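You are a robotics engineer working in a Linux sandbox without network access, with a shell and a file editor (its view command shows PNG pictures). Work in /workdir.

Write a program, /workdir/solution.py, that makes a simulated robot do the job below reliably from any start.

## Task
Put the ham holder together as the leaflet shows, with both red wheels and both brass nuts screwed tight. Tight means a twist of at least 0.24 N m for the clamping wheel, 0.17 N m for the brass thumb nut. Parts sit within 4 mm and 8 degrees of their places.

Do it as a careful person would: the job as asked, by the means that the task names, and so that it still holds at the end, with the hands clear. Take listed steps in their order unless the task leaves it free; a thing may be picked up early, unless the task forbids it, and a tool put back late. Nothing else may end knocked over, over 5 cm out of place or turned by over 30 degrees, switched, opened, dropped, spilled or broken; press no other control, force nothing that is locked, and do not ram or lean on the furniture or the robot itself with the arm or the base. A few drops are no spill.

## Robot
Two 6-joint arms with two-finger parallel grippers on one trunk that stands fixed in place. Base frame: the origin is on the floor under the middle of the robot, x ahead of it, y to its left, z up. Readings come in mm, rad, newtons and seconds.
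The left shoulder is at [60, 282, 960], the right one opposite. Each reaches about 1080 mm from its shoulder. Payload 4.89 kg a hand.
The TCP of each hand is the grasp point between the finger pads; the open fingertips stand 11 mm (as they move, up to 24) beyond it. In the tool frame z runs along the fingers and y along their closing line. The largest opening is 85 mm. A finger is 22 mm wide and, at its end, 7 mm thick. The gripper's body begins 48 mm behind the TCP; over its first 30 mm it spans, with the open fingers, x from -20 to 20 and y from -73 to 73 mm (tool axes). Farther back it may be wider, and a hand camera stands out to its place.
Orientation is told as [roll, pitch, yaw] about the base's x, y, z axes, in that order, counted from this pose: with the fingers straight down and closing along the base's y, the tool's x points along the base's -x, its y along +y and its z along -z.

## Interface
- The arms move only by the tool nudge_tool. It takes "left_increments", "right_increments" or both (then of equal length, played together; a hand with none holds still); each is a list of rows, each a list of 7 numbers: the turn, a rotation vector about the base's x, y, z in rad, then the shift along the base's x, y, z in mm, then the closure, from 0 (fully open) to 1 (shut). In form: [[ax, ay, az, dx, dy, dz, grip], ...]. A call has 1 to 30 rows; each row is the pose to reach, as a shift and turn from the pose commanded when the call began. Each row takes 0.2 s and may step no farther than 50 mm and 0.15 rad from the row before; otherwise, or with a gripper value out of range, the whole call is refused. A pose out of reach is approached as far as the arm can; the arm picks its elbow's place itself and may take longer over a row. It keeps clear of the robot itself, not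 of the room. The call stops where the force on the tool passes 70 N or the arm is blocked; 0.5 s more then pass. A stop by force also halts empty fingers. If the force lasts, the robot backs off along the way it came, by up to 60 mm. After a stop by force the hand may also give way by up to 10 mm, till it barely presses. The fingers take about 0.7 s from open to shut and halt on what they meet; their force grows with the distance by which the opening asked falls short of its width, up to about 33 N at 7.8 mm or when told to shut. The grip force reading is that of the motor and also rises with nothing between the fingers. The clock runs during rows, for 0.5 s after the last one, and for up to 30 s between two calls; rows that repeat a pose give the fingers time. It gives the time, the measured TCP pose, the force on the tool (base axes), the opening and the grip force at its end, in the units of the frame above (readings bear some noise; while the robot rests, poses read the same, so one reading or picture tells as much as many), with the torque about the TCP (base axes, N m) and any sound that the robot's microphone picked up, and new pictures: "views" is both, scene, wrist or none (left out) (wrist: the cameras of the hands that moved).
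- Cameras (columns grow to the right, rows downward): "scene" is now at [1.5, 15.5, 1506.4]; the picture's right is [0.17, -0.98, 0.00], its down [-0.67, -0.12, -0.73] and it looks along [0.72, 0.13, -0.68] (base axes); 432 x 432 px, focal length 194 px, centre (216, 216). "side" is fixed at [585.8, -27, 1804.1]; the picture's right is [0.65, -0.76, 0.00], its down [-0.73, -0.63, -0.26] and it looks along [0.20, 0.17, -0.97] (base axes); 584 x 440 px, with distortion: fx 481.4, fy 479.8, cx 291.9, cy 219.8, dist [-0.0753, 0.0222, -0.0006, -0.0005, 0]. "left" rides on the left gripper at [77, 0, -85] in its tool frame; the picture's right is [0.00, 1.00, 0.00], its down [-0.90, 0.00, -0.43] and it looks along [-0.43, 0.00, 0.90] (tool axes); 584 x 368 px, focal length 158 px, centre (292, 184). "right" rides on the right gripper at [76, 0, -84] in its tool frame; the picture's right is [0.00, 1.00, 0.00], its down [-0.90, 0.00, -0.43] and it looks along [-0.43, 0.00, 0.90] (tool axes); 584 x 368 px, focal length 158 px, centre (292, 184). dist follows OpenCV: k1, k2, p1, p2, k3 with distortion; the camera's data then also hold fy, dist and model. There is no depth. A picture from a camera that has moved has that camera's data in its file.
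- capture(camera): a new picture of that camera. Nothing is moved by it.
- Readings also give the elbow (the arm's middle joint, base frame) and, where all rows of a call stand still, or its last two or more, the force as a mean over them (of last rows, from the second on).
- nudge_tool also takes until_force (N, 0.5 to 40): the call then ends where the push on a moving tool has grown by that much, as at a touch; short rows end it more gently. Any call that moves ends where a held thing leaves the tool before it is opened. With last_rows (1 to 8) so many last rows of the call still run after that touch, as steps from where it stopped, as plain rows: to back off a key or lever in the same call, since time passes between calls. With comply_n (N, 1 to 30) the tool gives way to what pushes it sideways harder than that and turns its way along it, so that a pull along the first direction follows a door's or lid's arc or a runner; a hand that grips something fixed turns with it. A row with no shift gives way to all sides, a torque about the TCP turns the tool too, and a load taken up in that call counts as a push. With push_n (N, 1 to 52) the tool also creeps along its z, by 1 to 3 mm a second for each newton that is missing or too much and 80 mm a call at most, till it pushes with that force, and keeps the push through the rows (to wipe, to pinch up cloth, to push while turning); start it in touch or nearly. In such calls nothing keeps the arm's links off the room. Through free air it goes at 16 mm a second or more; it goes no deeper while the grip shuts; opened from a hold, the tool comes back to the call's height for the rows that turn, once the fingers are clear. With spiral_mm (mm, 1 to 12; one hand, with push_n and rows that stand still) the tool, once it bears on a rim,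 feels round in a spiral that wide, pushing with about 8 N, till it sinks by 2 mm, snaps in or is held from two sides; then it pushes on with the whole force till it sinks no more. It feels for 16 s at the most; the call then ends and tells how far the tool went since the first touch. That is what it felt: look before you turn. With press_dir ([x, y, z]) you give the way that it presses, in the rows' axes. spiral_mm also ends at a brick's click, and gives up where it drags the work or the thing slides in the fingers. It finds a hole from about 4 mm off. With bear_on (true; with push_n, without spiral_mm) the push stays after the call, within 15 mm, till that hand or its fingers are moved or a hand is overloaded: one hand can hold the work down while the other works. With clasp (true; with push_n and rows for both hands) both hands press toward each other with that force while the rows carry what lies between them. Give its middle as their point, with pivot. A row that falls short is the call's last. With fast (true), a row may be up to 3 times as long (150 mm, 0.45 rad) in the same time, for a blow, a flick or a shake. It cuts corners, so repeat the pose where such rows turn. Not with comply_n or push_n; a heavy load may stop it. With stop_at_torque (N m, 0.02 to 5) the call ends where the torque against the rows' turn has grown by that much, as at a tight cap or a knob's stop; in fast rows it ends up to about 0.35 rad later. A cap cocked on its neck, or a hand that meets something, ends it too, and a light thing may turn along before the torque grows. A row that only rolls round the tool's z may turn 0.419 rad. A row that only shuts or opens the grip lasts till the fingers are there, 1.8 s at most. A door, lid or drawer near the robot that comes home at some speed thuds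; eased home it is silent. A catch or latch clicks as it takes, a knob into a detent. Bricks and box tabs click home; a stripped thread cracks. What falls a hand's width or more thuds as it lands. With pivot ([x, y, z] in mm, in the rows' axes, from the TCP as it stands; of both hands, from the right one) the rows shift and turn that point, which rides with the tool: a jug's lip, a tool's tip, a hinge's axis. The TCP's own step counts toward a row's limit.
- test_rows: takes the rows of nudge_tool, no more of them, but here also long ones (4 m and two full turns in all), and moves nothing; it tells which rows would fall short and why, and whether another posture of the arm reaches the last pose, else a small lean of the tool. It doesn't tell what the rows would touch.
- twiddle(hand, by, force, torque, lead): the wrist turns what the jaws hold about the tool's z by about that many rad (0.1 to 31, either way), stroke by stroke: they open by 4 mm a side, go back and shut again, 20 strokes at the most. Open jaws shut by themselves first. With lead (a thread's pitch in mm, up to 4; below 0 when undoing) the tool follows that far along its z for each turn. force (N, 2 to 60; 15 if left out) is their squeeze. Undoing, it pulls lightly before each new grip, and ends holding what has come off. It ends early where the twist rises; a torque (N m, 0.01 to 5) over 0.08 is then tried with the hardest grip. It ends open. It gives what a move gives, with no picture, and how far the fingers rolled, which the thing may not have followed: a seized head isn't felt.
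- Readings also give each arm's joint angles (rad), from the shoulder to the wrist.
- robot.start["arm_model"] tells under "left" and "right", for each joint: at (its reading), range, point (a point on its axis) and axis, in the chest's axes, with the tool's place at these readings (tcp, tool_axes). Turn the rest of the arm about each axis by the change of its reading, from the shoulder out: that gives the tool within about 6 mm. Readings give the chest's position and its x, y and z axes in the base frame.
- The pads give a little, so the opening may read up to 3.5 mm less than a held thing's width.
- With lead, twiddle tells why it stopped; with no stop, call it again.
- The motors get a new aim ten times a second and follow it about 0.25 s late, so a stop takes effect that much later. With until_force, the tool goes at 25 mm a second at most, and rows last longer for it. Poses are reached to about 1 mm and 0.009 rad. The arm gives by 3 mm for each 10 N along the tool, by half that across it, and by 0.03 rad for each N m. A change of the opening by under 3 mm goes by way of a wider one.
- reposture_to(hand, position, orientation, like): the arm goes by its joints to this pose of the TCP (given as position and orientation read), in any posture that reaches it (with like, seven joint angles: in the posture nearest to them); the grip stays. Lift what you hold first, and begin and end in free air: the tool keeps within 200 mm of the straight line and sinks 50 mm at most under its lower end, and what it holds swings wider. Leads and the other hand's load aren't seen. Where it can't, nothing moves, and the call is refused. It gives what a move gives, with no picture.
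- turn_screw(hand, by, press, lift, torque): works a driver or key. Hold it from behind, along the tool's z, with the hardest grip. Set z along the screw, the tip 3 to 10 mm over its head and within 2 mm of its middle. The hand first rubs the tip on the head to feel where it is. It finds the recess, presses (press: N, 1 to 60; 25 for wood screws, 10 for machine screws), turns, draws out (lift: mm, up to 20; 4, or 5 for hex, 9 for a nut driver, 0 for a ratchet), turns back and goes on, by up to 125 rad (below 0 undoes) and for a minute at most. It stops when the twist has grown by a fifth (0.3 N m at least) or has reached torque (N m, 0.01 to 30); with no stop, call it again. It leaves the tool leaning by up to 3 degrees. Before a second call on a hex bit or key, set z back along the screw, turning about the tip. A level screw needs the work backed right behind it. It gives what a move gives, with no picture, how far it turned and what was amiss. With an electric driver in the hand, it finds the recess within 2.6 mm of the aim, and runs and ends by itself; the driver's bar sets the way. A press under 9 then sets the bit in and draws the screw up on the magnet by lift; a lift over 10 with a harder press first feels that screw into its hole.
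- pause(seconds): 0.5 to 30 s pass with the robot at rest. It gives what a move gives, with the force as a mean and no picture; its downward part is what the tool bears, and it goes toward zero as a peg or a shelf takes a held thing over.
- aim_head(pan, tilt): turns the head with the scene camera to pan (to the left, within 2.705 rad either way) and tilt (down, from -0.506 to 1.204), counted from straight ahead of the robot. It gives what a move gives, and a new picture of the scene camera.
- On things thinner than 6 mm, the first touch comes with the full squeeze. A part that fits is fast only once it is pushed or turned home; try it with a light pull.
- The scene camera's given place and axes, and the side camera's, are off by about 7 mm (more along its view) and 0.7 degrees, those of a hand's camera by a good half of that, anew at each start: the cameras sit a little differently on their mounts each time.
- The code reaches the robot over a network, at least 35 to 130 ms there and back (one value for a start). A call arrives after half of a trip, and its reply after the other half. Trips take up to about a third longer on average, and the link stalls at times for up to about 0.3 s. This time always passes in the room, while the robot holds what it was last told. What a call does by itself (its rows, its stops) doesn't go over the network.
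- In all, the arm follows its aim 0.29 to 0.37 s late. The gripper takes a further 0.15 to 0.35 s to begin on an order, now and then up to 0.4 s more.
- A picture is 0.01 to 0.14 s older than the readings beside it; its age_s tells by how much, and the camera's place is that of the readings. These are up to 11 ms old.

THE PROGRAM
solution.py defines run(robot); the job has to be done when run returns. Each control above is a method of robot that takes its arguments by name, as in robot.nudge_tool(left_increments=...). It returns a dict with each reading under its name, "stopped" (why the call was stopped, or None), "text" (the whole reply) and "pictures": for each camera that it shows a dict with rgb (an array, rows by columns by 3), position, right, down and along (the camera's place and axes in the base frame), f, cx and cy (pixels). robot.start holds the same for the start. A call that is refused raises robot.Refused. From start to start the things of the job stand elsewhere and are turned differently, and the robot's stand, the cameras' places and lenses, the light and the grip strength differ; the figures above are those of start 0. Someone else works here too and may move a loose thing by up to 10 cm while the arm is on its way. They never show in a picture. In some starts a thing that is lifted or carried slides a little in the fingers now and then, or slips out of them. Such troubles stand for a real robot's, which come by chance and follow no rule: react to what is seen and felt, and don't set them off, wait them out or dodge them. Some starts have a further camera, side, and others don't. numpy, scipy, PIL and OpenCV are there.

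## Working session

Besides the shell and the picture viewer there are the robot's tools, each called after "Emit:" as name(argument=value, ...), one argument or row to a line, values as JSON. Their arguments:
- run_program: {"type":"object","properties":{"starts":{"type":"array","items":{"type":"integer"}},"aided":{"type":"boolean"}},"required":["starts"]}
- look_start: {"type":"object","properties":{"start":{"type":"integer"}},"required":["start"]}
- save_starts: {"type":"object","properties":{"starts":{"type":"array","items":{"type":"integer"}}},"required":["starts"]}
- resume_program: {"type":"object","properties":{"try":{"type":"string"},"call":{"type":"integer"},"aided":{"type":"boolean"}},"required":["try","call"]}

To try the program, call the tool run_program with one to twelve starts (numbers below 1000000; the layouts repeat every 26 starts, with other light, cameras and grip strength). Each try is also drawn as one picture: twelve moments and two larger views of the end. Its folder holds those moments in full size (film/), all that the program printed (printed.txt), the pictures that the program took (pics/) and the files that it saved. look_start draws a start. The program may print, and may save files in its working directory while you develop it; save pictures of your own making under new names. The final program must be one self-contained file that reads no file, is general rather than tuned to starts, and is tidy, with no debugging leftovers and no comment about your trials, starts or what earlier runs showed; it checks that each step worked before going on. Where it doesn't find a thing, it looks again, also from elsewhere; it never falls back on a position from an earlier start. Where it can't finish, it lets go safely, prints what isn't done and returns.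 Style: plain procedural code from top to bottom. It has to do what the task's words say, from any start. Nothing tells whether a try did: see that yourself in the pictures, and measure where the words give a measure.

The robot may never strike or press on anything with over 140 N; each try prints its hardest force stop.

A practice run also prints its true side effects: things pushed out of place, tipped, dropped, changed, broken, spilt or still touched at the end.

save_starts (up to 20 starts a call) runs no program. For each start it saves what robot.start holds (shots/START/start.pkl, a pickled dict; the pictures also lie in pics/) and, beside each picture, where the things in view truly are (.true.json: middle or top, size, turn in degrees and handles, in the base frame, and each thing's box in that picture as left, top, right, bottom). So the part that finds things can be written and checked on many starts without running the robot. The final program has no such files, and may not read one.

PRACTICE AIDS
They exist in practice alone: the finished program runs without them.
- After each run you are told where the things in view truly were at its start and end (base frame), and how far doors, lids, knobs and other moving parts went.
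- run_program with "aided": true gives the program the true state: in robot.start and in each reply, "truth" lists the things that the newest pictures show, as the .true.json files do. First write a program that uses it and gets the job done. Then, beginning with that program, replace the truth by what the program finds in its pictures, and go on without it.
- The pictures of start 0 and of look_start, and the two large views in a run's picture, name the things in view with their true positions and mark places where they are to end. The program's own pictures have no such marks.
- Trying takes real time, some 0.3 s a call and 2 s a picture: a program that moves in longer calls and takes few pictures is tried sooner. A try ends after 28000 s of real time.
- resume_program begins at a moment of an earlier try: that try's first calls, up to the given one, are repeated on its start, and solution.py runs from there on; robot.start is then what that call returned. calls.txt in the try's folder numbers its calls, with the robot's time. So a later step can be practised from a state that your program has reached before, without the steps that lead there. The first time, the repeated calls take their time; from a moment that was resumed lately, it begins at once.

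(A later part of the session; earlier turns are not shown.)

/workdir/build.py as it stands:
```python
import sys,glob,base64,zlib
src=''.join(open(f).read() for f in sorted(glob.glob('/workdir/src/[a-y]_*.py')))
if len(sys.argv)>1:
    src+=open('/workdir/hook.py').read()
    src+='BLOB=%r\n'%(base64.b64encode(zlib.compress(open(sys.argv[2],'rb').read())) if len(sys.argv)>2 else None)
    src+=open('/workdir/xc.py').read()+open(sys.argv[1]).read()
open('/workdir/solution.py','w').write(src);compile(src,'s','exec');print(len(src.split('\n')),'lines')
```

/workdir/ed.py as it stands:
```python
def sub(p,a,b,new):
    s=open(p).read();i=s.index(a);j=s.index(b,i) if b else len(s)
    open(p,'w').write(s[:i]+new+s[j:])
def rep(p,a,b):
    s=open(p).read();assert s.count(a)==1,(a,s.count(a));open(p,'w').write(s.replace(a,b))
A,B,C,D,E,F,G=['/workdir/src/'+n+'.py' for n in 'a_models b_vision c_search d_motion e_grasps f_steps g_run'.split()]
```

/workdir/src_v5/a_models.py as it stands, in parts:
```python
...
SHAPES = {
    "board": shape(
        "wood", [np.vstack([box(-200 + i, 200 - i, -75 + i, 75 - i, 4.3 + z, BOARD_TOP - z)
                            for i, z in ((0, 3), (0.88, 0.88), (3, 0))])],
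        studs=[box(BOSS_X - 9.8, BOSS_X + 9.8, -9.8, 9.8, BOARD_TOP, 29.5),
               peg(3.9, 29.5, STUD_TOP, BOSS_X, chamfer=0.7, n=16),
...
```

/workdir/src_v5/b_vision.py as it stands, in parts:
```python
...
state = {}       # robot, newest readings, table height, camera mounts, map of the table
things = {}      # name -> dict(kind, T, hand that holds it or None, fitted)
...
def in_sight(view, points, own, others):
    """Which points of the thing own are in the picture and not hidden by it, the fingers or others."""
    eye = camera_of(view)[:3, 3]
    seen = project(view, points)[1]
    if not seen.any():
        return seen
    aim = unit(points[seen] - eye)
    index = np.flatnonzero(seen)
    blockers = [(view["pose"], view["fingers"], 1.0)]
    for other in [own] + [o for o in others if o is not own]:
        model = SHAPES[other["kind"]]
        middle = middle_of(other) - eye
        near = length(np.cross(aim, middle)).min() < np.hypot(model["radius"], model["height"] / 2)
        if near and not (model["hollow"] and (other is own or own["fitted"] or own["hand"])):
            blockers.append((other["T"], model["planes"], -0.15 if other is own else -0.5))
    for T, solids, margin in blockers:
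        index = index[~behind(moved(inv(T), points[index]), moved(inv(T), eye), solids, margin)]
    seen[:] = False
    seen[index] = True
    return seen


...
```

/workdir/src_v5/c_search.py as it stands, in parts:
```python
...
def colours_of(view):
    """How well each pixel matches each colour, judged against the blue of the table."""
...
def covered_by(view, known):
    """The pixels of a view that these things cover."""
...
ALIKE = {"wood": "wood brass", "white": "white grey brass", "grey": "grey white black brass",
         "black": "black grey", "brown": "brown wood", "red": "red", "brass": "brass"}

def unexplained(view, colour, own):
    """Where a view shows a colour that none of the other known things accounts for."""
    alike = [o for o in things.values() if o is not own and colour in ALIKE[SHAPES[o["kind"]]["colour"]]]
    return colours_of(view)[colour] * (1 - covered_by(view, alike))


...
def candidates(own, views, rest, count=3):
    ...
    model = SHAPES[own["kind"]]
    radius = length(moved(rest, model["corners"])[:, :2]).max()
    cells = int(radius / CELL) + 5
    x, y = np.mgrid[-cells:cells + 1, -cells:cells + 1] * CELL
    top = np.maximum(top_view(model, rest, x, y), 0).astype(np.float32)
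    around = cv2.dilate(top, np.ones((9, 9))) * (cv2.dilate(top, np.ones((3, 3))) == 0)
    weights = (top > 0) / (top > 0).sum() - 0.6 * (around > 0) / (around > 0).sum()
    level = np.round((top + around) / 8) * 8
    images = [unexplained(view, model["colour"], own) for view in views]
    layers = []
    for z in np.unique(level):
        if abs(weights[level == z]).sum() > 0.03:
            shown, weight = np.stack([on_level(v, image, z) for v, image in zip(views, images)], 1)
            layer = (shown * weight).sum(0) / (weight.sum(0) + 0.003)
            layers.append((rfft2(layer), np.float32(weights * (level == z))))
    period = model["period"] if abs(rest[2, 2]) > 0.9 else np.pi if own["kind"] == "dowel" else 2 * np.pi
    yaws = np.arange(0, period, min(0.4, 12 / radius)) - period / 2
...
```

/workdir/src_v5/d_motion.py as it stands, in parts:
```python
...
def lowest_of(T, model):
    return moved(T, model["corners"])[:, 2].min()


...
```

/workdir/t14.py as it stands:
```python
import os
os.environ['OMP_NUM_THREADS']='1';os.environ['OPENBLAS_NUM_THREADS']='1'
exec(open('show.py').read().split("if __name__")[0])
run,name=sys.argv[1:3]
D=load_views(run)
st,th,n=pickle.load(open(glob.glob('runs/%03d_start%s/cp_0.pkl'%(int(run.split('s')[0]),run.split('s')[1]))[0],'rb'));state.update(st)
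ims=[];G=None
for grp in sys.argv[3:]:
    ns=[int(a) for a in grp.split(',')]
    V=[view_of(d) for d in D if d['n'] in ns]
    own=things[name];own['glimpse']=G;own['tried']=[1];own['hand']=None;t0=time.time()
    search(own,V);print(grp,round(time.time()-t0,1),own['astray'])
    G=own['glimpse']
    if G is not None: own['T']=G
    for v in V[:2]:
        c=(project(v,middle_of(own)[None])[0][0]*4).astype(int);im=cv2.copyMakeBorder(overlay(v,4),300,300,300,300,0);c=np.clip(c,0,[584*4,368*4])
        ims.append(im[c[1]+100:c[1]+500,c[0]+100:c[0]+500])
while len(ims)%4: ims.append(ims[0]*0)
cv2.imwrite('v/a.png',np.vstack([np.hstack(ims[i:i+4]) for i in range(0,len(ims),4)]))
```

Emit:
run_program(
  starts=[12,13,14,15,16,17,18,19,20,21,22,23],
  aided=true,
)

```text
start 12: the program ran to its end; ended at 108 s after 56 calls; force stops 0; side effects: none; picture: runs/038_start12/film.png
truly, at the start (base frame, mm): ham holder board middle [901.0, 196.0, 824.0], turned -92.0 degrees; fat dish middle [901.0, 535.0, 748.0], turned -79.0 degrees; ham cradle middle [714.0, 508.0, 763.0], turned -68.0 degrees; wooden post middle [1038.0, -64.0, 795.0], turned -61.0 degrees; dowel middle [665.0, 257.0, 760.0], turned -107.0 degrees; cross arm middle [750.0, -183.0, 772.0], turned -100.0 degrees; hoof saddle middle [725.0, -67.0, 753.0], turned -79.0 degrees; clamp bar middle [779.0, 97.0, 750.0], turned -3.0 degrees; clamping wheel middle [730.0, 297.0, 750.0], turned -117.0 degrees; brass thumb nut middle [710.0, 171.0, 748.0], turned -117.0 degrees; clamping wheel middle [781.0, 375.0, 750.0], turned -85.0 degrees; brass thumb nut middle [773.0, 245.0, 748.0], turned -98.0 degrees; dowel holder middle [665.0, 257.0, 750.0], turned -107.0 degrees
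truly, at the end (base frame, mm): ham holder board middle [901.0, 196.0, 824.0], turned -92.0 degrees; fat dish middle [901.0, 514.0, 748.0], turned -76.0 degrees; ham cradle middle [714.0, 508.0, 763.0], turned -68.0 degrees; wooden post middle [1038.0, -64.0, 795.0], turned -61.0 degrees; dowel middle [665.0, 257.0, 760.0], turned -107.0 degrees; cross arm middle [750.0, -183.0, 772.0], turned -100.0 degrees; hoof saddle middle [725.0, -67.0, 753.0], turned -79.0 degrees; clamp bar middle [779.0, 97.0, 750.0], turned -3.0 degrees; clamping wheel middle [730.0, 297.0, 750.0], turned -117.0 degrees; brass thumb nut middle [710.0, 171.0, 748.0], turned -117.0 degrees; clamping wheel middle [781.0, 375.0, 750.0], turned -85.0 degrees; brass thumb nut middle [773.0, 245.0, 748.0], turned -98.0 degrees; leaflet middle [1158.0, 289.0, 873.0], turned -91.0 degrees; dowel holder middle [665.0, 257.0, 750.0], turned -107.0 degrees
dish: induced drop
FAILED NameError("name 'truth_of' is not defined")

start 13: the program ran to its end; ended at 139 s after 74 calls; force stops 0; side effects: none; picture: runs/038_start13/film.png
truly, at the start (base frame, mm): ham holder board middle [890.0, 246.0, 824.0], turned -95.0 degrees; fat dish middle [940.0, 584.0, 748.0], turned -104.0 degrees; ham cradle middle [704.0, 515.0, 763.0], turned -89.0 degrees; wooden post middle [997.0, -145.0, 795.0], turned -69.0 degrees; dowel middle [688.0, 313.0, 760.0], turned -57.0 degrees; cross arm middle [805.0, -157.0, 772.0], turned -60.0 degrees; hoof saddle middle [758.0, -10.0, 753.0], turned -88.0 degrees; clamp bar middle [744.0, 98.0, 750.0], turned -12.0 degrees; clamping wheel middle [755.0, 448.0, 750.0], turned -95.0 degrees; brass thumb nut middle [664.0, 152.0, 748.0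], turned -96.0 degrees; clamping wheel middle [729.0, 389.0, 750.0], turned -92.0 degrees; brass thumb nut middle [751.0, 254.0, 748.0], turned -70.0 degrees; dowel holder middle [688.0, 313.0, 750.0], turned -57.0 degrees
truly, at the end (base frame, mm): ham holder board middle [890.0, 246.0, 824.0], turned -95.0 degrees; fat dish middle [902.0, 360.0, 772.0], turned -104.0 degrees; ham cradle middle [751.0, 496.0, 763.0], turned -90.0 degrees; wooden post middle [997.0, -145.0, 795.0], turned -69.0 degrees; dowel middle [688.0, 313.0, 760.0], turned -57.0 degrees; cross arm middle [805.0, -157.0, 772.0], turned -60.0 degrees; hoof saddle middle [758.0, -10.0, 753.0], turned -88.0 degrees; clamp bar middle [744.0, 98.0, 750.0], turned -12.0 degrees; clamping wheel middle [755.0, 448.0, 750.0], turned -95.0 degrees; brass thumb nut middle [664.0, 152.0, 748.0], turned -96.0 degrees; clamping wheel middle [729.0, 389.0, 750.0], turned -92.0 degrees; brass thumb nut middle [751.0, 254.0, 748.0], turned -70.0 degrees; dowel holder middle [688.0, 313.0, 750.0], turned -57.0 degrees
cradle: it is not where it was
FAILED NameError("name 'truth_of' is not defined")

start 14: the program ran to its end; ended at 105 s after 55 calls; force stops 0; side effects: none; picture: runs/038_start14/film.png
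truly, at the start (base frame, mm): ham holder board middle [934.0, 231.0, 824.0], turned -83.0 degrees; fat dish middle [950.0, 574.0, 748.0], turned -102.0 degrees; ham cradle middle [745.0, 518.0, 763.0], turned -60.0 degrees; wooden post middle [933.0, -62.0, 795.0], turned -102.0 degrees; dowel middle [664.0, 323.0, 760.0], turned -110.0 degrees; cross arm middle [794.0, -144.0, 772.0], turned -103.0 degrees; hoof saddle middle [768.0, -41.0, 753.0], turned -91.0 degrees; clamp bar middle [713.0, 103.0, 750.0], turned 21.0 degrees; clamping wheel middle [786.0, 309.0, 750.0], turned -69.0 degrees; brass thumb nut middle [652.0, 248.0, 748.0], turned -65.0 degrees; clamping wheel middle [758.0, 383.0, 750.0], turned -104.0 degrees; brass thumb nut middle [796.0, 191.0, 748.0], turned -108.0 degrees; dowel holder middle [664.0, 323.0, 750.0], turned -110.0 degrees
truly, at the end (base frame, mm): ham holder board middle [934.0, 231.0, 824.0], turned -83.0 degrees; fat dish middle [941.0, 536.0, 748.0], turned -100.0 degrees; ham cradle middle [745.0, 518.0, 763.0], turned -60.0 degrees; wooden post middle [933.0, -62.0, 795.0], turned -102.0 degrees; dowel middle [664.0, 323.0, 760.0], turned -110.0 degrees; cross arm middle [794.0, -144.0, 772.0], turned -103.0 degrees; hoof saddle middle [768.0, -41.0, 753.0], turned -91.0 degrees; clamp bar middle [713.0, 103.0, 750.0], turned 21.0 degrees; clamping wheel middle [786.0, 309.0, 750.0], turned -69.0 degrees; brass thumb nut middle [652.0, 248.0, 748.0], turned -65.0 degrees; clamping wheel middle [758.0, 383.0, 750.0], turned -104.0 degrees; brass thumb nut middle [796.0, 191.0, 748.0], turned -108.0 degrees; dowel holder middle [664.0, 323.0, 750.0], turned -110.0 degrees; leaflet middle [1183.0, 177.0, 873.0],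 turned -93.0 degrees
dish: induced drop
FAILED NameError("name 'truth_of' is not defined")

start 15: the program ran to its end; ended at 126 s after 68 calls; force stops 0; side effects: none; picture: runs/038_start15/film.png
truly, at the start (base frame, mm): ham holder board middle [891.0, 195.0, 824.0], turned -92.0 degrees; fat dish middle [943.0, 550.0, 748.0], turned -120.0 degrees; ham cradle middle [729.0, 502.0, 763.0], turned -84.0 degrees; wooden post middle [926.0, -71.0, 795.0], turned -96.0 degrees; dowel middle [690.0, 275.0, 760.0], turned -70.0 degrees; cross arm middle [766.0, -164.0, 772.0], turned -125.0 degrees; hoof saddle middle [708.0, -23.0, 753.0], turned -100.0 degrees; clamp bar middle [671.0, 117.0, 750.0], turned 11.0 degrees; clamping wheel middle [654.0, 405.0, 750.0], turned -69.0 degrees; brass thumb nut middle [753.0, 146.0, 748.0], turned -97.0 degrees; clamping wheel middle [739.0, 395.0, 750.0], turned -112.0 degrees; brass thumb nut middle [760.0, 257.0, 748.0], turned -53.0 degrees; dowel holder middle [690.0, 275.0, 750.0], turned -70.0 degrees
truly, at the end (base frame, mm): ham holder board middle [891.0, 195.0, 824.0], turned -92.0 degrees; fat dish middle [894.0, 310.0, 772.0], turned -120.0 degrees; ham cradle middle [750.0, 449.0, 763.0], turned -86.0 degrees; wooden post middle [926.0, -71.0, 795.0], turned -96.0 degrees; dowel middle [690.0, 275.0, 760.0], turned -70.0 degrees; cross arm middle [766.0, -164.0, 772.0], turned -125.0 degrees; hoof saddle middle [708.0, -23.0, 753.0], turned -100.0 degrees; clamp bar middle [671.0, 117.0, 750.0], turned 11.0 degrees; clamping wheel middle [654.0, 405.0, 750.0], turned -69.0 degrees; brass thumb nut middle [753.0, 146.0, 748.0], turned -97.0 degrees; clamping wheel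 middle [739.0, 395.0, 750.0], turned -112.0 degrees; brass thumb nut middle [760.0, 257.0, 748.0], turned -53.0 degrees; dowel holder middle [690.0, 275.0, 750.0], turned -70.0 degrees; leaflet middle [1162.0, 303.0, 873.0], turned -89.0 degrees
cradle: it is not where it was
FAILED NameError("name 'truth_of' is not defined")

start 16: the program ran to its end; ended at 475 s after 271 calls; force stops 0; side effects: none; picture: runs/038_start16/film.png
truly, at the start (base frame, mm): ham holder board middle [907.0, 204.0, 824.0], turned -89.0 degrees; fat dish middle [1008.0, 546.0, 748.0], turned -119.0 degrees; ham cradle middle [736.0, 516.0, 763.0], turned -97.0 degrees; wooden post middle [917.0, -125.0, 795.0], turned -84.0 degrees; dowel middle [699.0, 325.0, 760.0], turned -85.0 degrees; cross arm middle [748.0, -167.0, 772.0], turned -74.0 degrees; hoof saddle middle [712.0, -32.0, 753.0], turned -90.0 degrees; clamp bar middle [713.0, 74.0, 750.0], turned 0.0 degrees; clamping wheel middle [700.0, 442.0, 750.0], turned -85.0 degrees; brass thumb nut middle [682.0, 196.0, 748.0], turned -95.0 degrees; clamping wheel middle [765.0, 439.0, 750.0], turned -87.0 degrees; brass thumb nut middle [767.0, 324.0, 748.0], turned -61.0 degrees; dowel holder middle [699.0, 325.0, 750.0], turned -85.0 degrees
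truly, at the end (base frame, mm): ham holder board middle [837.0, 592.0, 824.0], turned -75.0 degrees; fat dish middle [805.0, 703.0, 772.0], turned -101.0 degrees; ham cradle middle [805.0, 704.0, 790.0], turned -75.0 degrees; wooden post middle [874.0, 457.0, 819.0], turned -75.0 degrees; dowel middle [766.0, 369.0, 746.0], turned -27.0 degrees; cross arm middle [748.0, -167.0, 772.0], turned -74.0 degrees; hoof saddle middle [712.0, -32.0, 753.0], turned -90.0 degrees; clamp bar middle [713.0, 74.0, 750.0], turned 0.0 degrees; clamping wheel middle [806.0, 703.0, 781.0], turned -153.0 degrees; brass thumb nut middle [682.0, 196.0, 748.0], turned -95.0 degrees; clamping wheel middle [765.0, 439.0, 750.0], turned -87.0 degrees; brass thumb nut middle [719.0, 380.0, 748.0], turned -76.0 degrees; dowel holder middle [699.0, 325.0, 750.0], turned -85.0 degrees
dowel: induced drop
FAILED NameError("name 'truth_of' is not defined")

start 17: the program ran to its end; ended at 104 s after 56 calls; force stops 0; side effects: none; picture: runs/038_start17/film.png
truly, at the start (base frame, mm): ham holder board middle [930.0, 221.0, 824.0], turned -83.0 degrees; fat dish middle [944.0, 530.0, 748.0], turned -110.0 degrees; ham cradle middle [730.0, 506.0, 763.0], turned -77.0 degrees; wooden post middle [973.0, -118.0, 795.0], turned -121.0 degrees; dowel middle [713.0, 306.0, 760.0], turned -90.0 degrees; cross arm middle [749.0, -159.0, 772.0], turned -97.0 degrees; hoof saddle middle [707.0, -45.0, 753.0], turned -85.0 degrees; clamp bar middle [702.0, 117.0, 750.0], turned 7.0 degrees; clamping wheel middle [652.0, 389.0, 750.0], turned -87.0 degrees; brass thumb nut middle [672.0, 252.0, 748.0], turned -98.0 degrees; clamping wheel middle [710.0, 416.0, 750.0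], turned -71.0 degrees; brass thumb nut middle [778.0, 309.0, 748.0], turned -53.0 degrees; dowel holder middle [713.0, 306.0, 750.0], turned -90.0 degrees
truly, at the end (base frame, mm): ham holder board middle [930.0, 221.0, 824.0], turned -83.0 degrees; fat dish middle [925.0, 328.0, 778.0], turned -101.0 degrees; ham cradle middle [730.0, 506.0, 763.0], turned -77.0 degrees; wooden post middle [973.0, -118.0, 795.0], turned -121.0 degrees; dowel middle [713.0, 306.0, 760.0], turned -90.0 degrees; cross arm middle [749.0, -159.0, 772.0], turned -97.0 degrees; hoof saddle middle [707.0, -45.0, 753.0], turned -85.0 degrees; clamp bar middle [702.0, 117.0, 750.0], turned 7.0 degrees; clamping wheel middle [652.0, 389.0, 750.0], turned -87.0 degrees; brass thumb nut middle [672.0, 252.0, 748.0], turned -98.0 degrees; clamping wheel middle [710.0, 416.0, 750.0], turned -71.0 degrees; brass thumb nut middle [778.0, 309.0, 748.0], turned -53.0 degrees; dowel holder middle [713.0, 306.0, 750.0], turned -90.0 degrees; leaflet middle [1173.0, 134.0, 873.0], turned -89.0 degrees
dish: induced drop
FAILED NameError("name 'truth_of' is not defined")

start 18: the program ran to its end; ended at 188 s after 101 calls; force stops 0; side effects: none; picture: runs/038_start18/film.png
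truly, at the start (base frame, mm): ham holder board middle [913.0, 241.0, 824.0], turned -78.0 degrees; fat dish middle [962.0, 578.0, 748.0], turned -121.0 degrees; ham cradle middle [740.0, 527.0, 763.0], turned -95.0 degrees; wooden post middle [934.0, -136.0, 795.0], turned -91.0 degrees; dowel middle [690.0, 314.0, 760.0], turned -62.0 degrees; cross arm middle [758.0, -183.0, 772.0], turned -81.0 degrees; hoof saddle middle [706.0, -18.0, 753.0], turned -86.0 degrees; clamp bar middle [672.0, 126.0, 750.0], turned -21.0 degrees; clamping wheel middle [683.0, 386.0, 750.0], turned -73.0 degrees; brass thumb nut middle [674.0, 250.0, 748.0], turned -92.0 degrees; clamping wheel middle [755.0, 269.0, 750.0], turned -88.0 degrees; brass thumb nut middle [767.0, 168.0, 748.0], turned -64.0 degrees; dowel holder middle [690.0, 314.0, 750.0], turned -62.0 degrees
truly, at the end (base frame, mm): ham holder board middle [913.0, 241.0, 824.0], turned -78.0 degrees; fat dish middle [890.0, 355.0, 772.0], turned -108.0 degrees; ham cradle middle [868.0, 371.0, 798.0], turned -58.0 degrees; wooden post middle [934.0, -136.0, 795.0], turned -91.0 degrees; dowel middle [690.0, 314.0, 760.0], turned -62.0 degrees; cross arm middle [758.0, -183.0, 772.0], turned -81.0 degrees; hoof saddle middle [706.0, -18.0, 753.0], turned -86.0 degrees; clamp bar middle [672.0, 126.0, 750.0], turned -21.0 degrees; clamping wheel middle [683.0, 386.0, 750.0], turned -73.0 degrees; brass thumb nut middle [674.0, 250.0, 748.0], turned -92.0 degrees; clamping wheel middle [755.0, 269.0, 750.0], turned -88.0 degrees; brass thumb nut middle [767.0, 168.0, 748.0], turned -64.0 degrees; dowel holder middle [690.0, 314.0, 750.0], turned -62.0 degrees
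cradle: induced drop
FAILED NameError("name 'truth_of' is not defined")

start 19: the program ran to its end; ended at 108 s after 58 calls; force stops 0; side effects: none; picture: runs/038_start19/film.png
truly, at the start (base frame, mm): ham holder board middle [892.0, 220.0, 824.0], turned -99.0 degrees; fat dish middle [943.0, 579.0, 748.0], turned -117.0 degrees; ham cradle middle [735.0, 518.0, 763.0], turned -92.0 degrees; wooden post middle [1006.0, -107.0, 795.0], turned -97.0 degrees; dowel middle [679.0, 308.0, 760.0], turned -77.0 degrees; cross arm middle [799.0, -189.0, 772.0], turned -98.0 degrees; hoof saddle middle [810.0, -53.0, 753.0], turned -81.0 degrees; clamp bar middle [708.0, 78.0, 750.0], turned -20.0 degrees; clamping wheel middle [692.0, 393.0, 750.0], turned -52.0 degrees; brass thumb nut middle [676.0, 249.0, 748.0], turned -97.0 degrees; clamping wheel middle [750.0, 390.0, 750.0], turned -90.0 degrees; brass thumb nut middle [734.0, 212.0, 748.0], turned -78.0 degrees; dowel holder middle [679.0, 308.0, 750.0], turned -77.0 degrees
truly, at the end (base frame, mm): ham holder board middle [892.0, 220.0, 824.0], turned -99.0 degrees; fat dish middle [931.0, 436.0, 766.0], turned -120.0 degrees; ham cradle middle [735.0, 518.0, 763.0], turned -92.0 degrees; wooden post middle [1006.0, -107.0, 795.0], turned -97.0 degrees; dowel middle [679.0, 308.0, 760.0], turned -77.0 degrees; cross arm middle [799.0, -189.0, 772.0], turned -98.0 degrees; hoof saddle middle [810.0, -53.0, 753.0], turned -81.0 degrees; clamp bar middle [708.0, 78.0, 750.0], turned -20.0 degrees; clamping wheel middle [692.0, 393.0, 750.0], turned -52.0 degrees; brass thumb nut middle [676.0, 249.0, 748.0], turned -97.0 degrees; clamping wheel middle [750.0, 390.0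, 750.0], turned -90.0 degrees; brass thumb nut middle [734.0, 212.0, 748.0], turned -78.0 degrees; dowel holder middle [679.0, 308.0, 750.0], turned -77.0 degrees; leaflet middle [1185.0, 198.0, 873.0], turned -97.0 degrees
dish: induced drop
FAILED NameError("name 'truth_of' is not defined")

start 20: the program ran to its end; ended at 135 s after 74 calls; force stops 0; side effects: none; picture: runs/038_start20/film.png
truly, at the start (base frame, mm): ham holder board middle [912.0, 253.0, 824.0], turned -94.0 degrees; fat dish middle [922.0, 580.0, 748.0], turned -72.0 degrees; ham cradle middle [738.0, 508.0, 763.0], turned -87.0 degrees; wooden post middle [938.0, -147.0, 795.0], turned -125.0 degrees; dowel middle [688.0, 291.0, 760.0], turned -65.0 degrees; cross arm middle [726.0, -170.0, 772.0], turned -91.0 degrees; hoof saddle middle [742.0, -8.0, 753.0], turned -92.0 degrees; clamp bar middle [687.0, 126.0, 750.0], turned 1.0 degrees; clamping wheel middle [686.0, 377.0, 750.0], turned -112.0 degrees; brass thumb nut middle [751.0, 128.0, 748.0], turned -126.0 degrees; clamping wheel middle [759.0, 331.0, 750.0], turned -67.0 degrees; brass thumb nut middle [773.0, 212.0, 748.0], turned -82.0 degrees; dowel holder middle [688.0, 291.0, 750.0], turned -65.0 degrees
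truly, at the end (base frame, mm): ham holder board middle [912.0, 253.0, 824.0], turned -94.0 degrees; fat dish middle [919.0, 368.0, 772.0], turned -72.0 degrees; ham cradle middle [699.0, 514.0, 763.0], turned -83.0 degrees; wooden post middle [938.0, -147.0, 795.0], turned -125.0 degrees; dowel middle [688.0, 291.0, 760.0], turned -65.0 degrees; cross arm middle [726.0, -170.0, 772.0], turned -91.0 degrees; hoof saddle middle [742.0, -8.0, 753.0], turned -92.0 degrees; clamp bar middle [687.0, 126.0, 750.0], turned 1.0 degrees; clamping wheel middle [686.0, 377.0, 750.0], turned -112.0 degrees; brass thumb nut middle [751.0, 128.0, 748.0], turned -126.0 degrees; clamping wheel middle [759.0, 331.0, 750.0], turned -67.0 degrees; brass thumb nut middle [773.0, 212.0, 748.0], turned -82.0 degrees; dowel holder middle [688.0, 291.0, 750.0], turned -65.0 degrees; leaflet middle [1163.0, 296.0, 873.0], turned -92.0 degrees
cradle: it has slipped out of the fingers
FAILED NameError("name 'truth_of' is not defined")

start 21: the program ran to its end; ended at 100 s after 55 calls; force stops 0; side effects: none; picture: runs/038_start21/film.png
truly, at the start (base frame, mm): ham holder board middle [912.0, 240.0, 824.0], turned -95.0 degrees; fat dish middle [970.0, 536.0, 748.0], turned -97.0 degrees; ham cradle middle [751.0, 519.0, 763.0], turned -93.0 degrees; wooden post middle [871.0, -33.0, 795.0], turned -116.0 degrees; dowel middle [742.0, 291.0, 760.0], turned -55.0 degrees; cross arm middle [883.0, -180.0, 772.0], turned -67.0 degrees; hoof saddle middle [725.0, -11.0, 753.0], turned -87.0 degrees; clamp bar middle [733.0, 103.0, 750.0], turned -20.0 degrees; clamping wheel middle [689.0, 388.0, 750.0], turned -62.0 degrees; brass thumb nut middle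 [650.0, 213.0, 748.0], turned -82.0 degrees; clamping wheel middle [755.0, 365.0, 750.0], turned -104.0 degrees; brass thumb nut middle [788.0, 230.0, 748.0], turned -113.0 degrees; dowel holder middle [742.0, 291.0, 750.0], turned -55.0 degrees
truly, at the end (base frame, mm): ham holder board middle [912.0, 240.0, 824.0], turned -95.0 degrees; fat dish middle [972.0, 519.0, 748.0], turned -94.0 degrees; ham cradle middle [751.0, 519.0, 763.0], turned -93.0 degrees; wooden post middle [871.0, -33.0, 795.0], turned -116.0 degrees; dowel middle [742.0, 291.0, 760.0], turned -55.0 degrees; cross arm middle [883.0, -180.0, 772.0], turned -67.0 degrees; hoof saddle middle [725.0, -11.0, 753.0], turned -87.0 degrees; clamp bar middle [733.0, 103.0, 750.0], turned -20.0 degrees; clamping wheel middle [689.0, 388.0, 750.0], turned -62.0 degrees; brass thumb nut middle [650.0, 213.0, 748.0], turned -82.0 degrees; clamping wheel middle [755.0, 365.0, 750.0], turned -104.0 degrees; brass thumb nut middle [788.0, 230.0, 748.0], turned -113.0 degrees; dowel holder middle [742.0, 291.0, 750.0], turned -55.0 degrees; leaflet middle [1186.0, 184.0, 873.0], turned -90.0 degrees
dish: induced drop
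FAILED NameError("name 'truth_of' is not defined")

start 22: the program ran to its end; ended at 103 s after 55 calls; force stops 0; side effects: none; picture: runs/038_start22/film.png
truly, at the start (base frame, mm): ham holder board middle [916.0, 226.0, 824.0], turned -84.0 degrees; fat dish middle [948.0, 548.0, 748.0], turned -76.0 degrees; ham cradle middle [712.0, 465.0, 763.0], turned -93.0 degrees; wooden post middle [1013.0, -135.0, 795.0], turned -122.0 degrees; dowel middle [687.0, 286.0, 760.0], turned -76.0 degrees; cross arm middle [802.0, -170.0, 772.0], turned -72.0 degrees; hoof saddle middle [807.0, -36.0, 753.0], turned -90.0 degrees; clamp bar middle [740.0, 88.0, 750.0], turned -10.0 degrees; clamping wheel middle [667.0, 354.0, 750.0], turned -67.0 degrees; brass thumb nut middle [672.0, 176.0, 748.0], turned -94.0 degrees; clamping wheel middle [776.0, 375.0, 750.0], turned -115.0 degrees; brass thumb nut middle [783.0, 311.0, 748.0], turned -82.0 degrees; dowel holder middle [687.0, 286.0, 750.0], turned -76.0 degrees
truly, at the end (base frame, mm): ham holder board middle [916.0, 226.0, 824.0], turned -84.0 degrees; fat dish middle [942.0, 507.0, 748.0], turned -73.0 degrees; ham cradle middle [712.0, 465.0, 763.0], turned -93.0 degrees; wooden post middle [1013.0, -135.0, 795.0], turned -122.0 degrees; dowel middle [687.0, 286.0, 760.0], turned -76.0 degrees; cross arm middle [802.0, -170.0, 772.0], turned -72.0 degrees; hoof saddle middle [807.0, -36.0, 753.0], turned -90.0 degrees; clamp bar middle [740.0, 88.0, 750.0], turned -10.0 degrees; clamping wheel middle [667.0, 354.0, 750.0], turned -67.0 degrees; brass thumb nut middle [672.0, 176.0, 748.0], turned -94.0 degrees; clamping wheel middle [776.0, 375.0, 750.0], turned -115.0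 degrees; brass thumb nut middle [783.0, 311.0, 748.0], turned -82.0 degrees; leaflet middle [1169.0, 231.0, 873.0], turned -86.0 degrees; dowel holder middle [687.0, 286.0, 750.0], turned -76.0 degrees
dish: induced drop
FAILED NameError("name 'truth_of' is not defined")

start 23: the program ran to its end; ended at 111 s after 58 calls; force stops 0; side effects: none; picture: runs/038_start23/film.png
truly, at the start (base frame, mm): ham holder board middle [892.0, 242.0, 824.0], turned -96.0 degrees; fat dish middle [908.0, 589.0, 748.0], turned -92.0 degrees; ham cradle middle [722.0, 497.0, 763.0], turned -85.0 degrees; wooden post middle [1042.0, -124.0, 795.0], turned -75.0 degrees; dowel middle [754.0, 265.0, 760.0], turned -91.0 degrees; cross arm middle [868.0, -210.0, 772.0], turned -89.0 degrees; hoof saddle middle [785.0, -51.0, 753.0], turned -98.0 degrees; clamp bar middle [710.0, 114.0, 750.0], turned 8.0 degrees; clamping wheel middle [656.0, 313.0, 750.0], turned -62.0 degrees; brass thumb nut middle [762.0, 137.0, 748.0], turned -82.0 degrees; clamping wheel middle [750.0, 394.0, 750.0], turned -75.0 degrees; brass thumb nut middle [694.0, 225.0, 748.0], turned -76.0 degrees; dowel holder middle [754.0, 265.0, 750.0], turned -91.0 degrees
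truly, at the end (base frame, mm): ham holder board middle [892.0, 242.0, 824.0], turned -96.0 degrees; fat dish middle [913.0, 530.0, 748.0], turned -90.0 degrees; ham cradle middle [722.0, 497.0, 763.0], turned -85.0 degrees; wooden post middle [1042.0, -124.0, 795.0], turned -75.0 degrees; dowel middle [754.0, 265.0, 760.0], turned -91.0 degrees; cross arm middle [868.0, -210.0, 772.0], turned -89.0 degrees; hoof saddle middle [785.0, -51.0, 753.0], turned -98.0 degrees; clamp bar middle [710.0, 114.0, 750.0], turned 8.0 degrees; clamping wheel middle [656.0, 313.0, 750.0], turned -62.0 degrees; brass thumb nut middle [762.0, 137.0, 748.0], turned -82.0 degrees; clamping wheel middle [750.0, 394.0, 750.0], turned -75.0 degrees; brass thumb nut middle [694.0, 225.0, 748.0], turned -76.0 degrees; dowel holder middle [754.0, 265.0, 750.0], turned -91.0 degrees; leaflet middle [1182.0, 277.0, 873.0], turned -90.0 degrees
dish: induced drop
FAILED NameError("name 'truth_of' is not defined")
```

```bash
cd /workdir && grep -A4 "^def truth_of" x12.py | head -4 >> x13.py && cat > names.py <<'EOF'
"""undefined / unused global names in solution.py"""
import symtable,builtins,sys,ast,re
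src=open(sys.argv[1] if len(sys.argv)>1 else 'solution.py').read();top=symtable.symtable(src,'s','exec')
defined={s.get_name() for s in top.get_symbols() if s.is_assigned() or s.is_imported()};used=set()
def walk(t):
    for s in t.get_symbols():
        if s.is_referenced() and (s.is_global() or t is top): used.add(s.get_name())
    if t is not top and t.get_type()=='function':
        for s in t.get_symbols():
            if s.is_local() and not s.is_referenced() and s.get_name()!='_' and not any(s.get_name() in [x.get_name() for x in c.get_symbols()] for c in t.get_children()): print('unused local',t.get_name(),s.get_name())
    for c in t.get_children(): walk(c)
walk(top);print('undefined',used-defined-set(dir(builtins)));print('unused',defined-used)
EOF
python3 build.py x13.py; python3 names.py; for s in 16 17 18 19; do grep -E "INDUCED|search" runs/038_start$s/trace.txt | cut -c1-170 | tail -5; done
```

```text
1999 lines
unused local box y0
unused local box y1
unused local box z0
unused local box z1
unused local mirrored half_width
unused local mirrored corners
unused local mirrored side
unused local genexpr .0
unused local genexpr .0
unused local genexpr .0
unused local unexplained own
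unused local genexpr .0
unused local genexpr .0
unused local genexpr .0
unused local genexpr .0
unused local genexpr .0
unused local obstacles without
unused local genexpr .0
unused local genexpr .0
unused local genexpr .0
unused local genexpr .0
unused local both_ways x
unused local both_ways y
unused local both_ways z
unused local both_ways yaw
unused local both_ways width
unused local both_ways tilts
unused local both_ways more
unused local all_round z
unused local all_round width
unused local all_round tilts
unused local all_round more
unused local genexpr .0
unused local free_places cost
unused local righting_grasps height
unused local pinches width
unused local settable T
unused local genexpr .0
unused local genexpr .0
unused local genexpr .0
unused local genexpr .0
unused local genexpr .0
unused local roll sink
unused local roll axis
unused local roll grip
unused local views_over point
unused local views_over height
unused local undo_test k
unused local genexpr .0
unused local truth_of kind
undefined set()
unused {'true_things', 'report', 'restore', 'ARM_STUD_TOP', 'X', 'BLOB', 'Y'}
[258 t=450 r=938] INDUCED dowel [824. 436. 901.] 0.15
[265 t=462 r=952]   search nut [0.   0.86] [766.84 324.37 739.35] [719.47 380.09 739.35] [   0. -180.]
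[265 t=462 r=953]   search dowel [0.   0.19 0.6  0.44 0.56] [824.02 435.98 739.35] [689.5  205.56 739.35] [  0. 180.]
[271 t=475 r=970]   search dowel [0.   0.12 0.88] [824.02 435.98 739.35] [760.38 354.74 745.35] [90.   62.89]
[43 t=80 r=150] INDUCED dish [926. 332. 820.] 0.3
[50 t=91 r=168]   search dish [0.   0.42 0.41 0.42 0.42 0.47 0.46 0.8  0.81 0.9 ] [925.86 332.33 739.36] [924.34 328.   769.12] [   5.71 -168.78]
[56 t=104 r=186]   search dish [0.   0.34 0.4  0.46 0.45 0.4  0.39 0.6  0.81 0.58 0.85] [924.34 328.   769.12] [924.2  327.82 769.  ] [  5.71 179.72]
[62 t=109 r=213] INDUCED cradle [886. 352. 821.] 0.15
[69 t=120 r=241]   search cradle [0.   0.24 0.26 0.26 0.26 0.29 0.23 0.35 0.42] [886.36 351.76 739.66] [612.65 647.23 765.7 ] [   5.97 -153.58]
[75 t=142 r=273]   search cradle [0.   0.   0.   0.   0.   0.   0.23 0.02 0.25 0.43] [886.36 351.76 739.66] [781.14 475.06 782.17] [ 38.4  -68.55]
[101 t=188 r=338]   search cradle [ 0.    0.25  0.28  0.27  0.26  0.26  0.31 -0.06  0.34  0.37] [886.36 351.76 739.66] [ 861.03 -420.08  773.46] [  85.01 -142.66]
[45 t=84 r=172] INDUCED dish [927. 393. 807.] 0.15
[52 t=95 r=189]   search dish [0.   0.59 0.5  0.87] [927.04 392.87 739.36] [930.2  433.42 757.67] [18.53 80.88]
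[58 t=108 r=209]   search dish [0.   0.54 0.83 0.38 0.85] [930.2  433.42 757.67] [930.36 433.39 757.84] [18.36 80.93]
```

```bash
cd /workdir && python3 show.py 38s18 66 69 72 75 full >/dev/null; python3 -c "
import cv2;im=cv2.imread('v/a.png');cv2.imwrite('v/a.png',cv2.resize(im,None,fx=.8,fy=.8,interpolation=cv2.INTER_AREA))"
```

```text
(no output)
```

View /workdir/v/a.png

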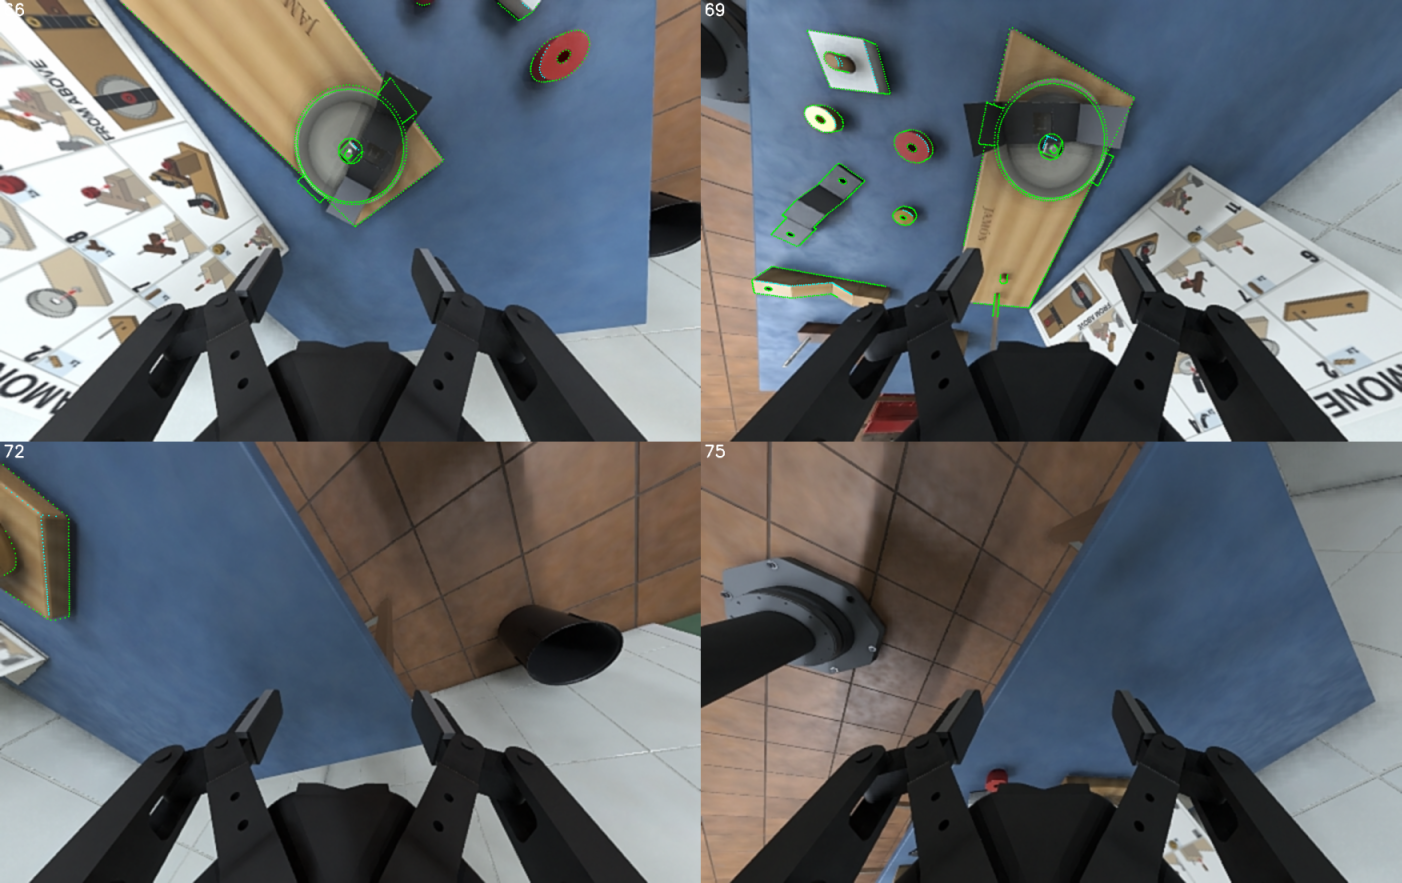

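```bash
cd /workdir && python3 - <<'EOF'
exec(open('ed.py').read())
rep(B,'''        if near and not (model["hollow"] and (other is own or own["fitted"] or own["hand"])):''','''        if near and not model["hollow"]:''')
rep(C,'''def unexplained(view, colour, own):
    """Where a view shows a colour that none of the other known things accounts for."""
    alike = [o for o in things.values() if o is not own and colour in ALIKE[SHAPES[o["kind"]]["colour"]]]
    return colours_of(view)[colour] * (1 - covered_by(view, alike))
''','''def unexplained(view, own, on_others):
    """Where a view shows a thing's colour and no other known thing accounts for it.

    If it may lie on others, only those of the very same colour are left out.
    """
    colour = SHAPES[own["kind"]]["colour"]
    others = [(SHAPES[o["kind"]]["colour"], o) for o in things.values() if o is not own]
    alike = [o for theirs, o in others if colour in (theirs if on_others else ALIKE[theirs])]
    return colours_of(view)[colour] * (1 - covered_by(view, alike))
''')
rep(C,'''images = [unexplained(view, model["colour"], own) for view in views]''','''images = [unexplained(view, own, lowest_of(rest, model) > state["table"] + 3) for view in views]''')
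EOF
python3 t14.py 38s18 cradle 66,69 2>&1 | tail -4
```

```text
  search cradle [0.   0.29 0.3  0.3  0.3  0.29 0.23 0.55 0.78] [886.36 351.76 739.66] [864.81 369.84 773.57] [  9.68 122.32]
66,69 10.6 False
```

View /workdir/v/a.png

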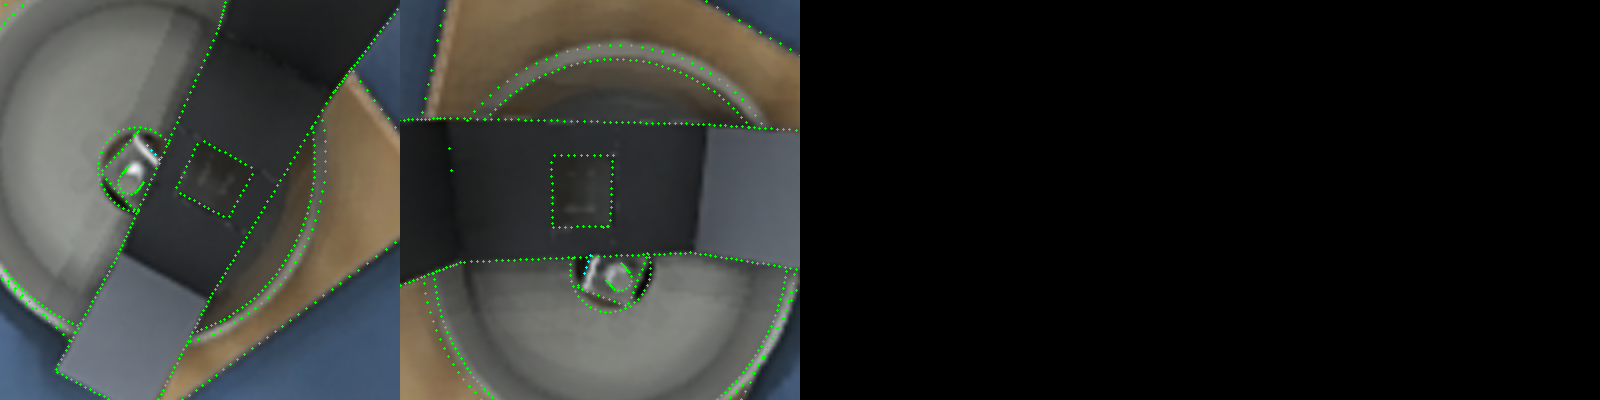

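```bash
cd /workdir && python3 build.py x13.py; python3 names.py | grep undefined
```

```text
2004 lines
undefined set()
```

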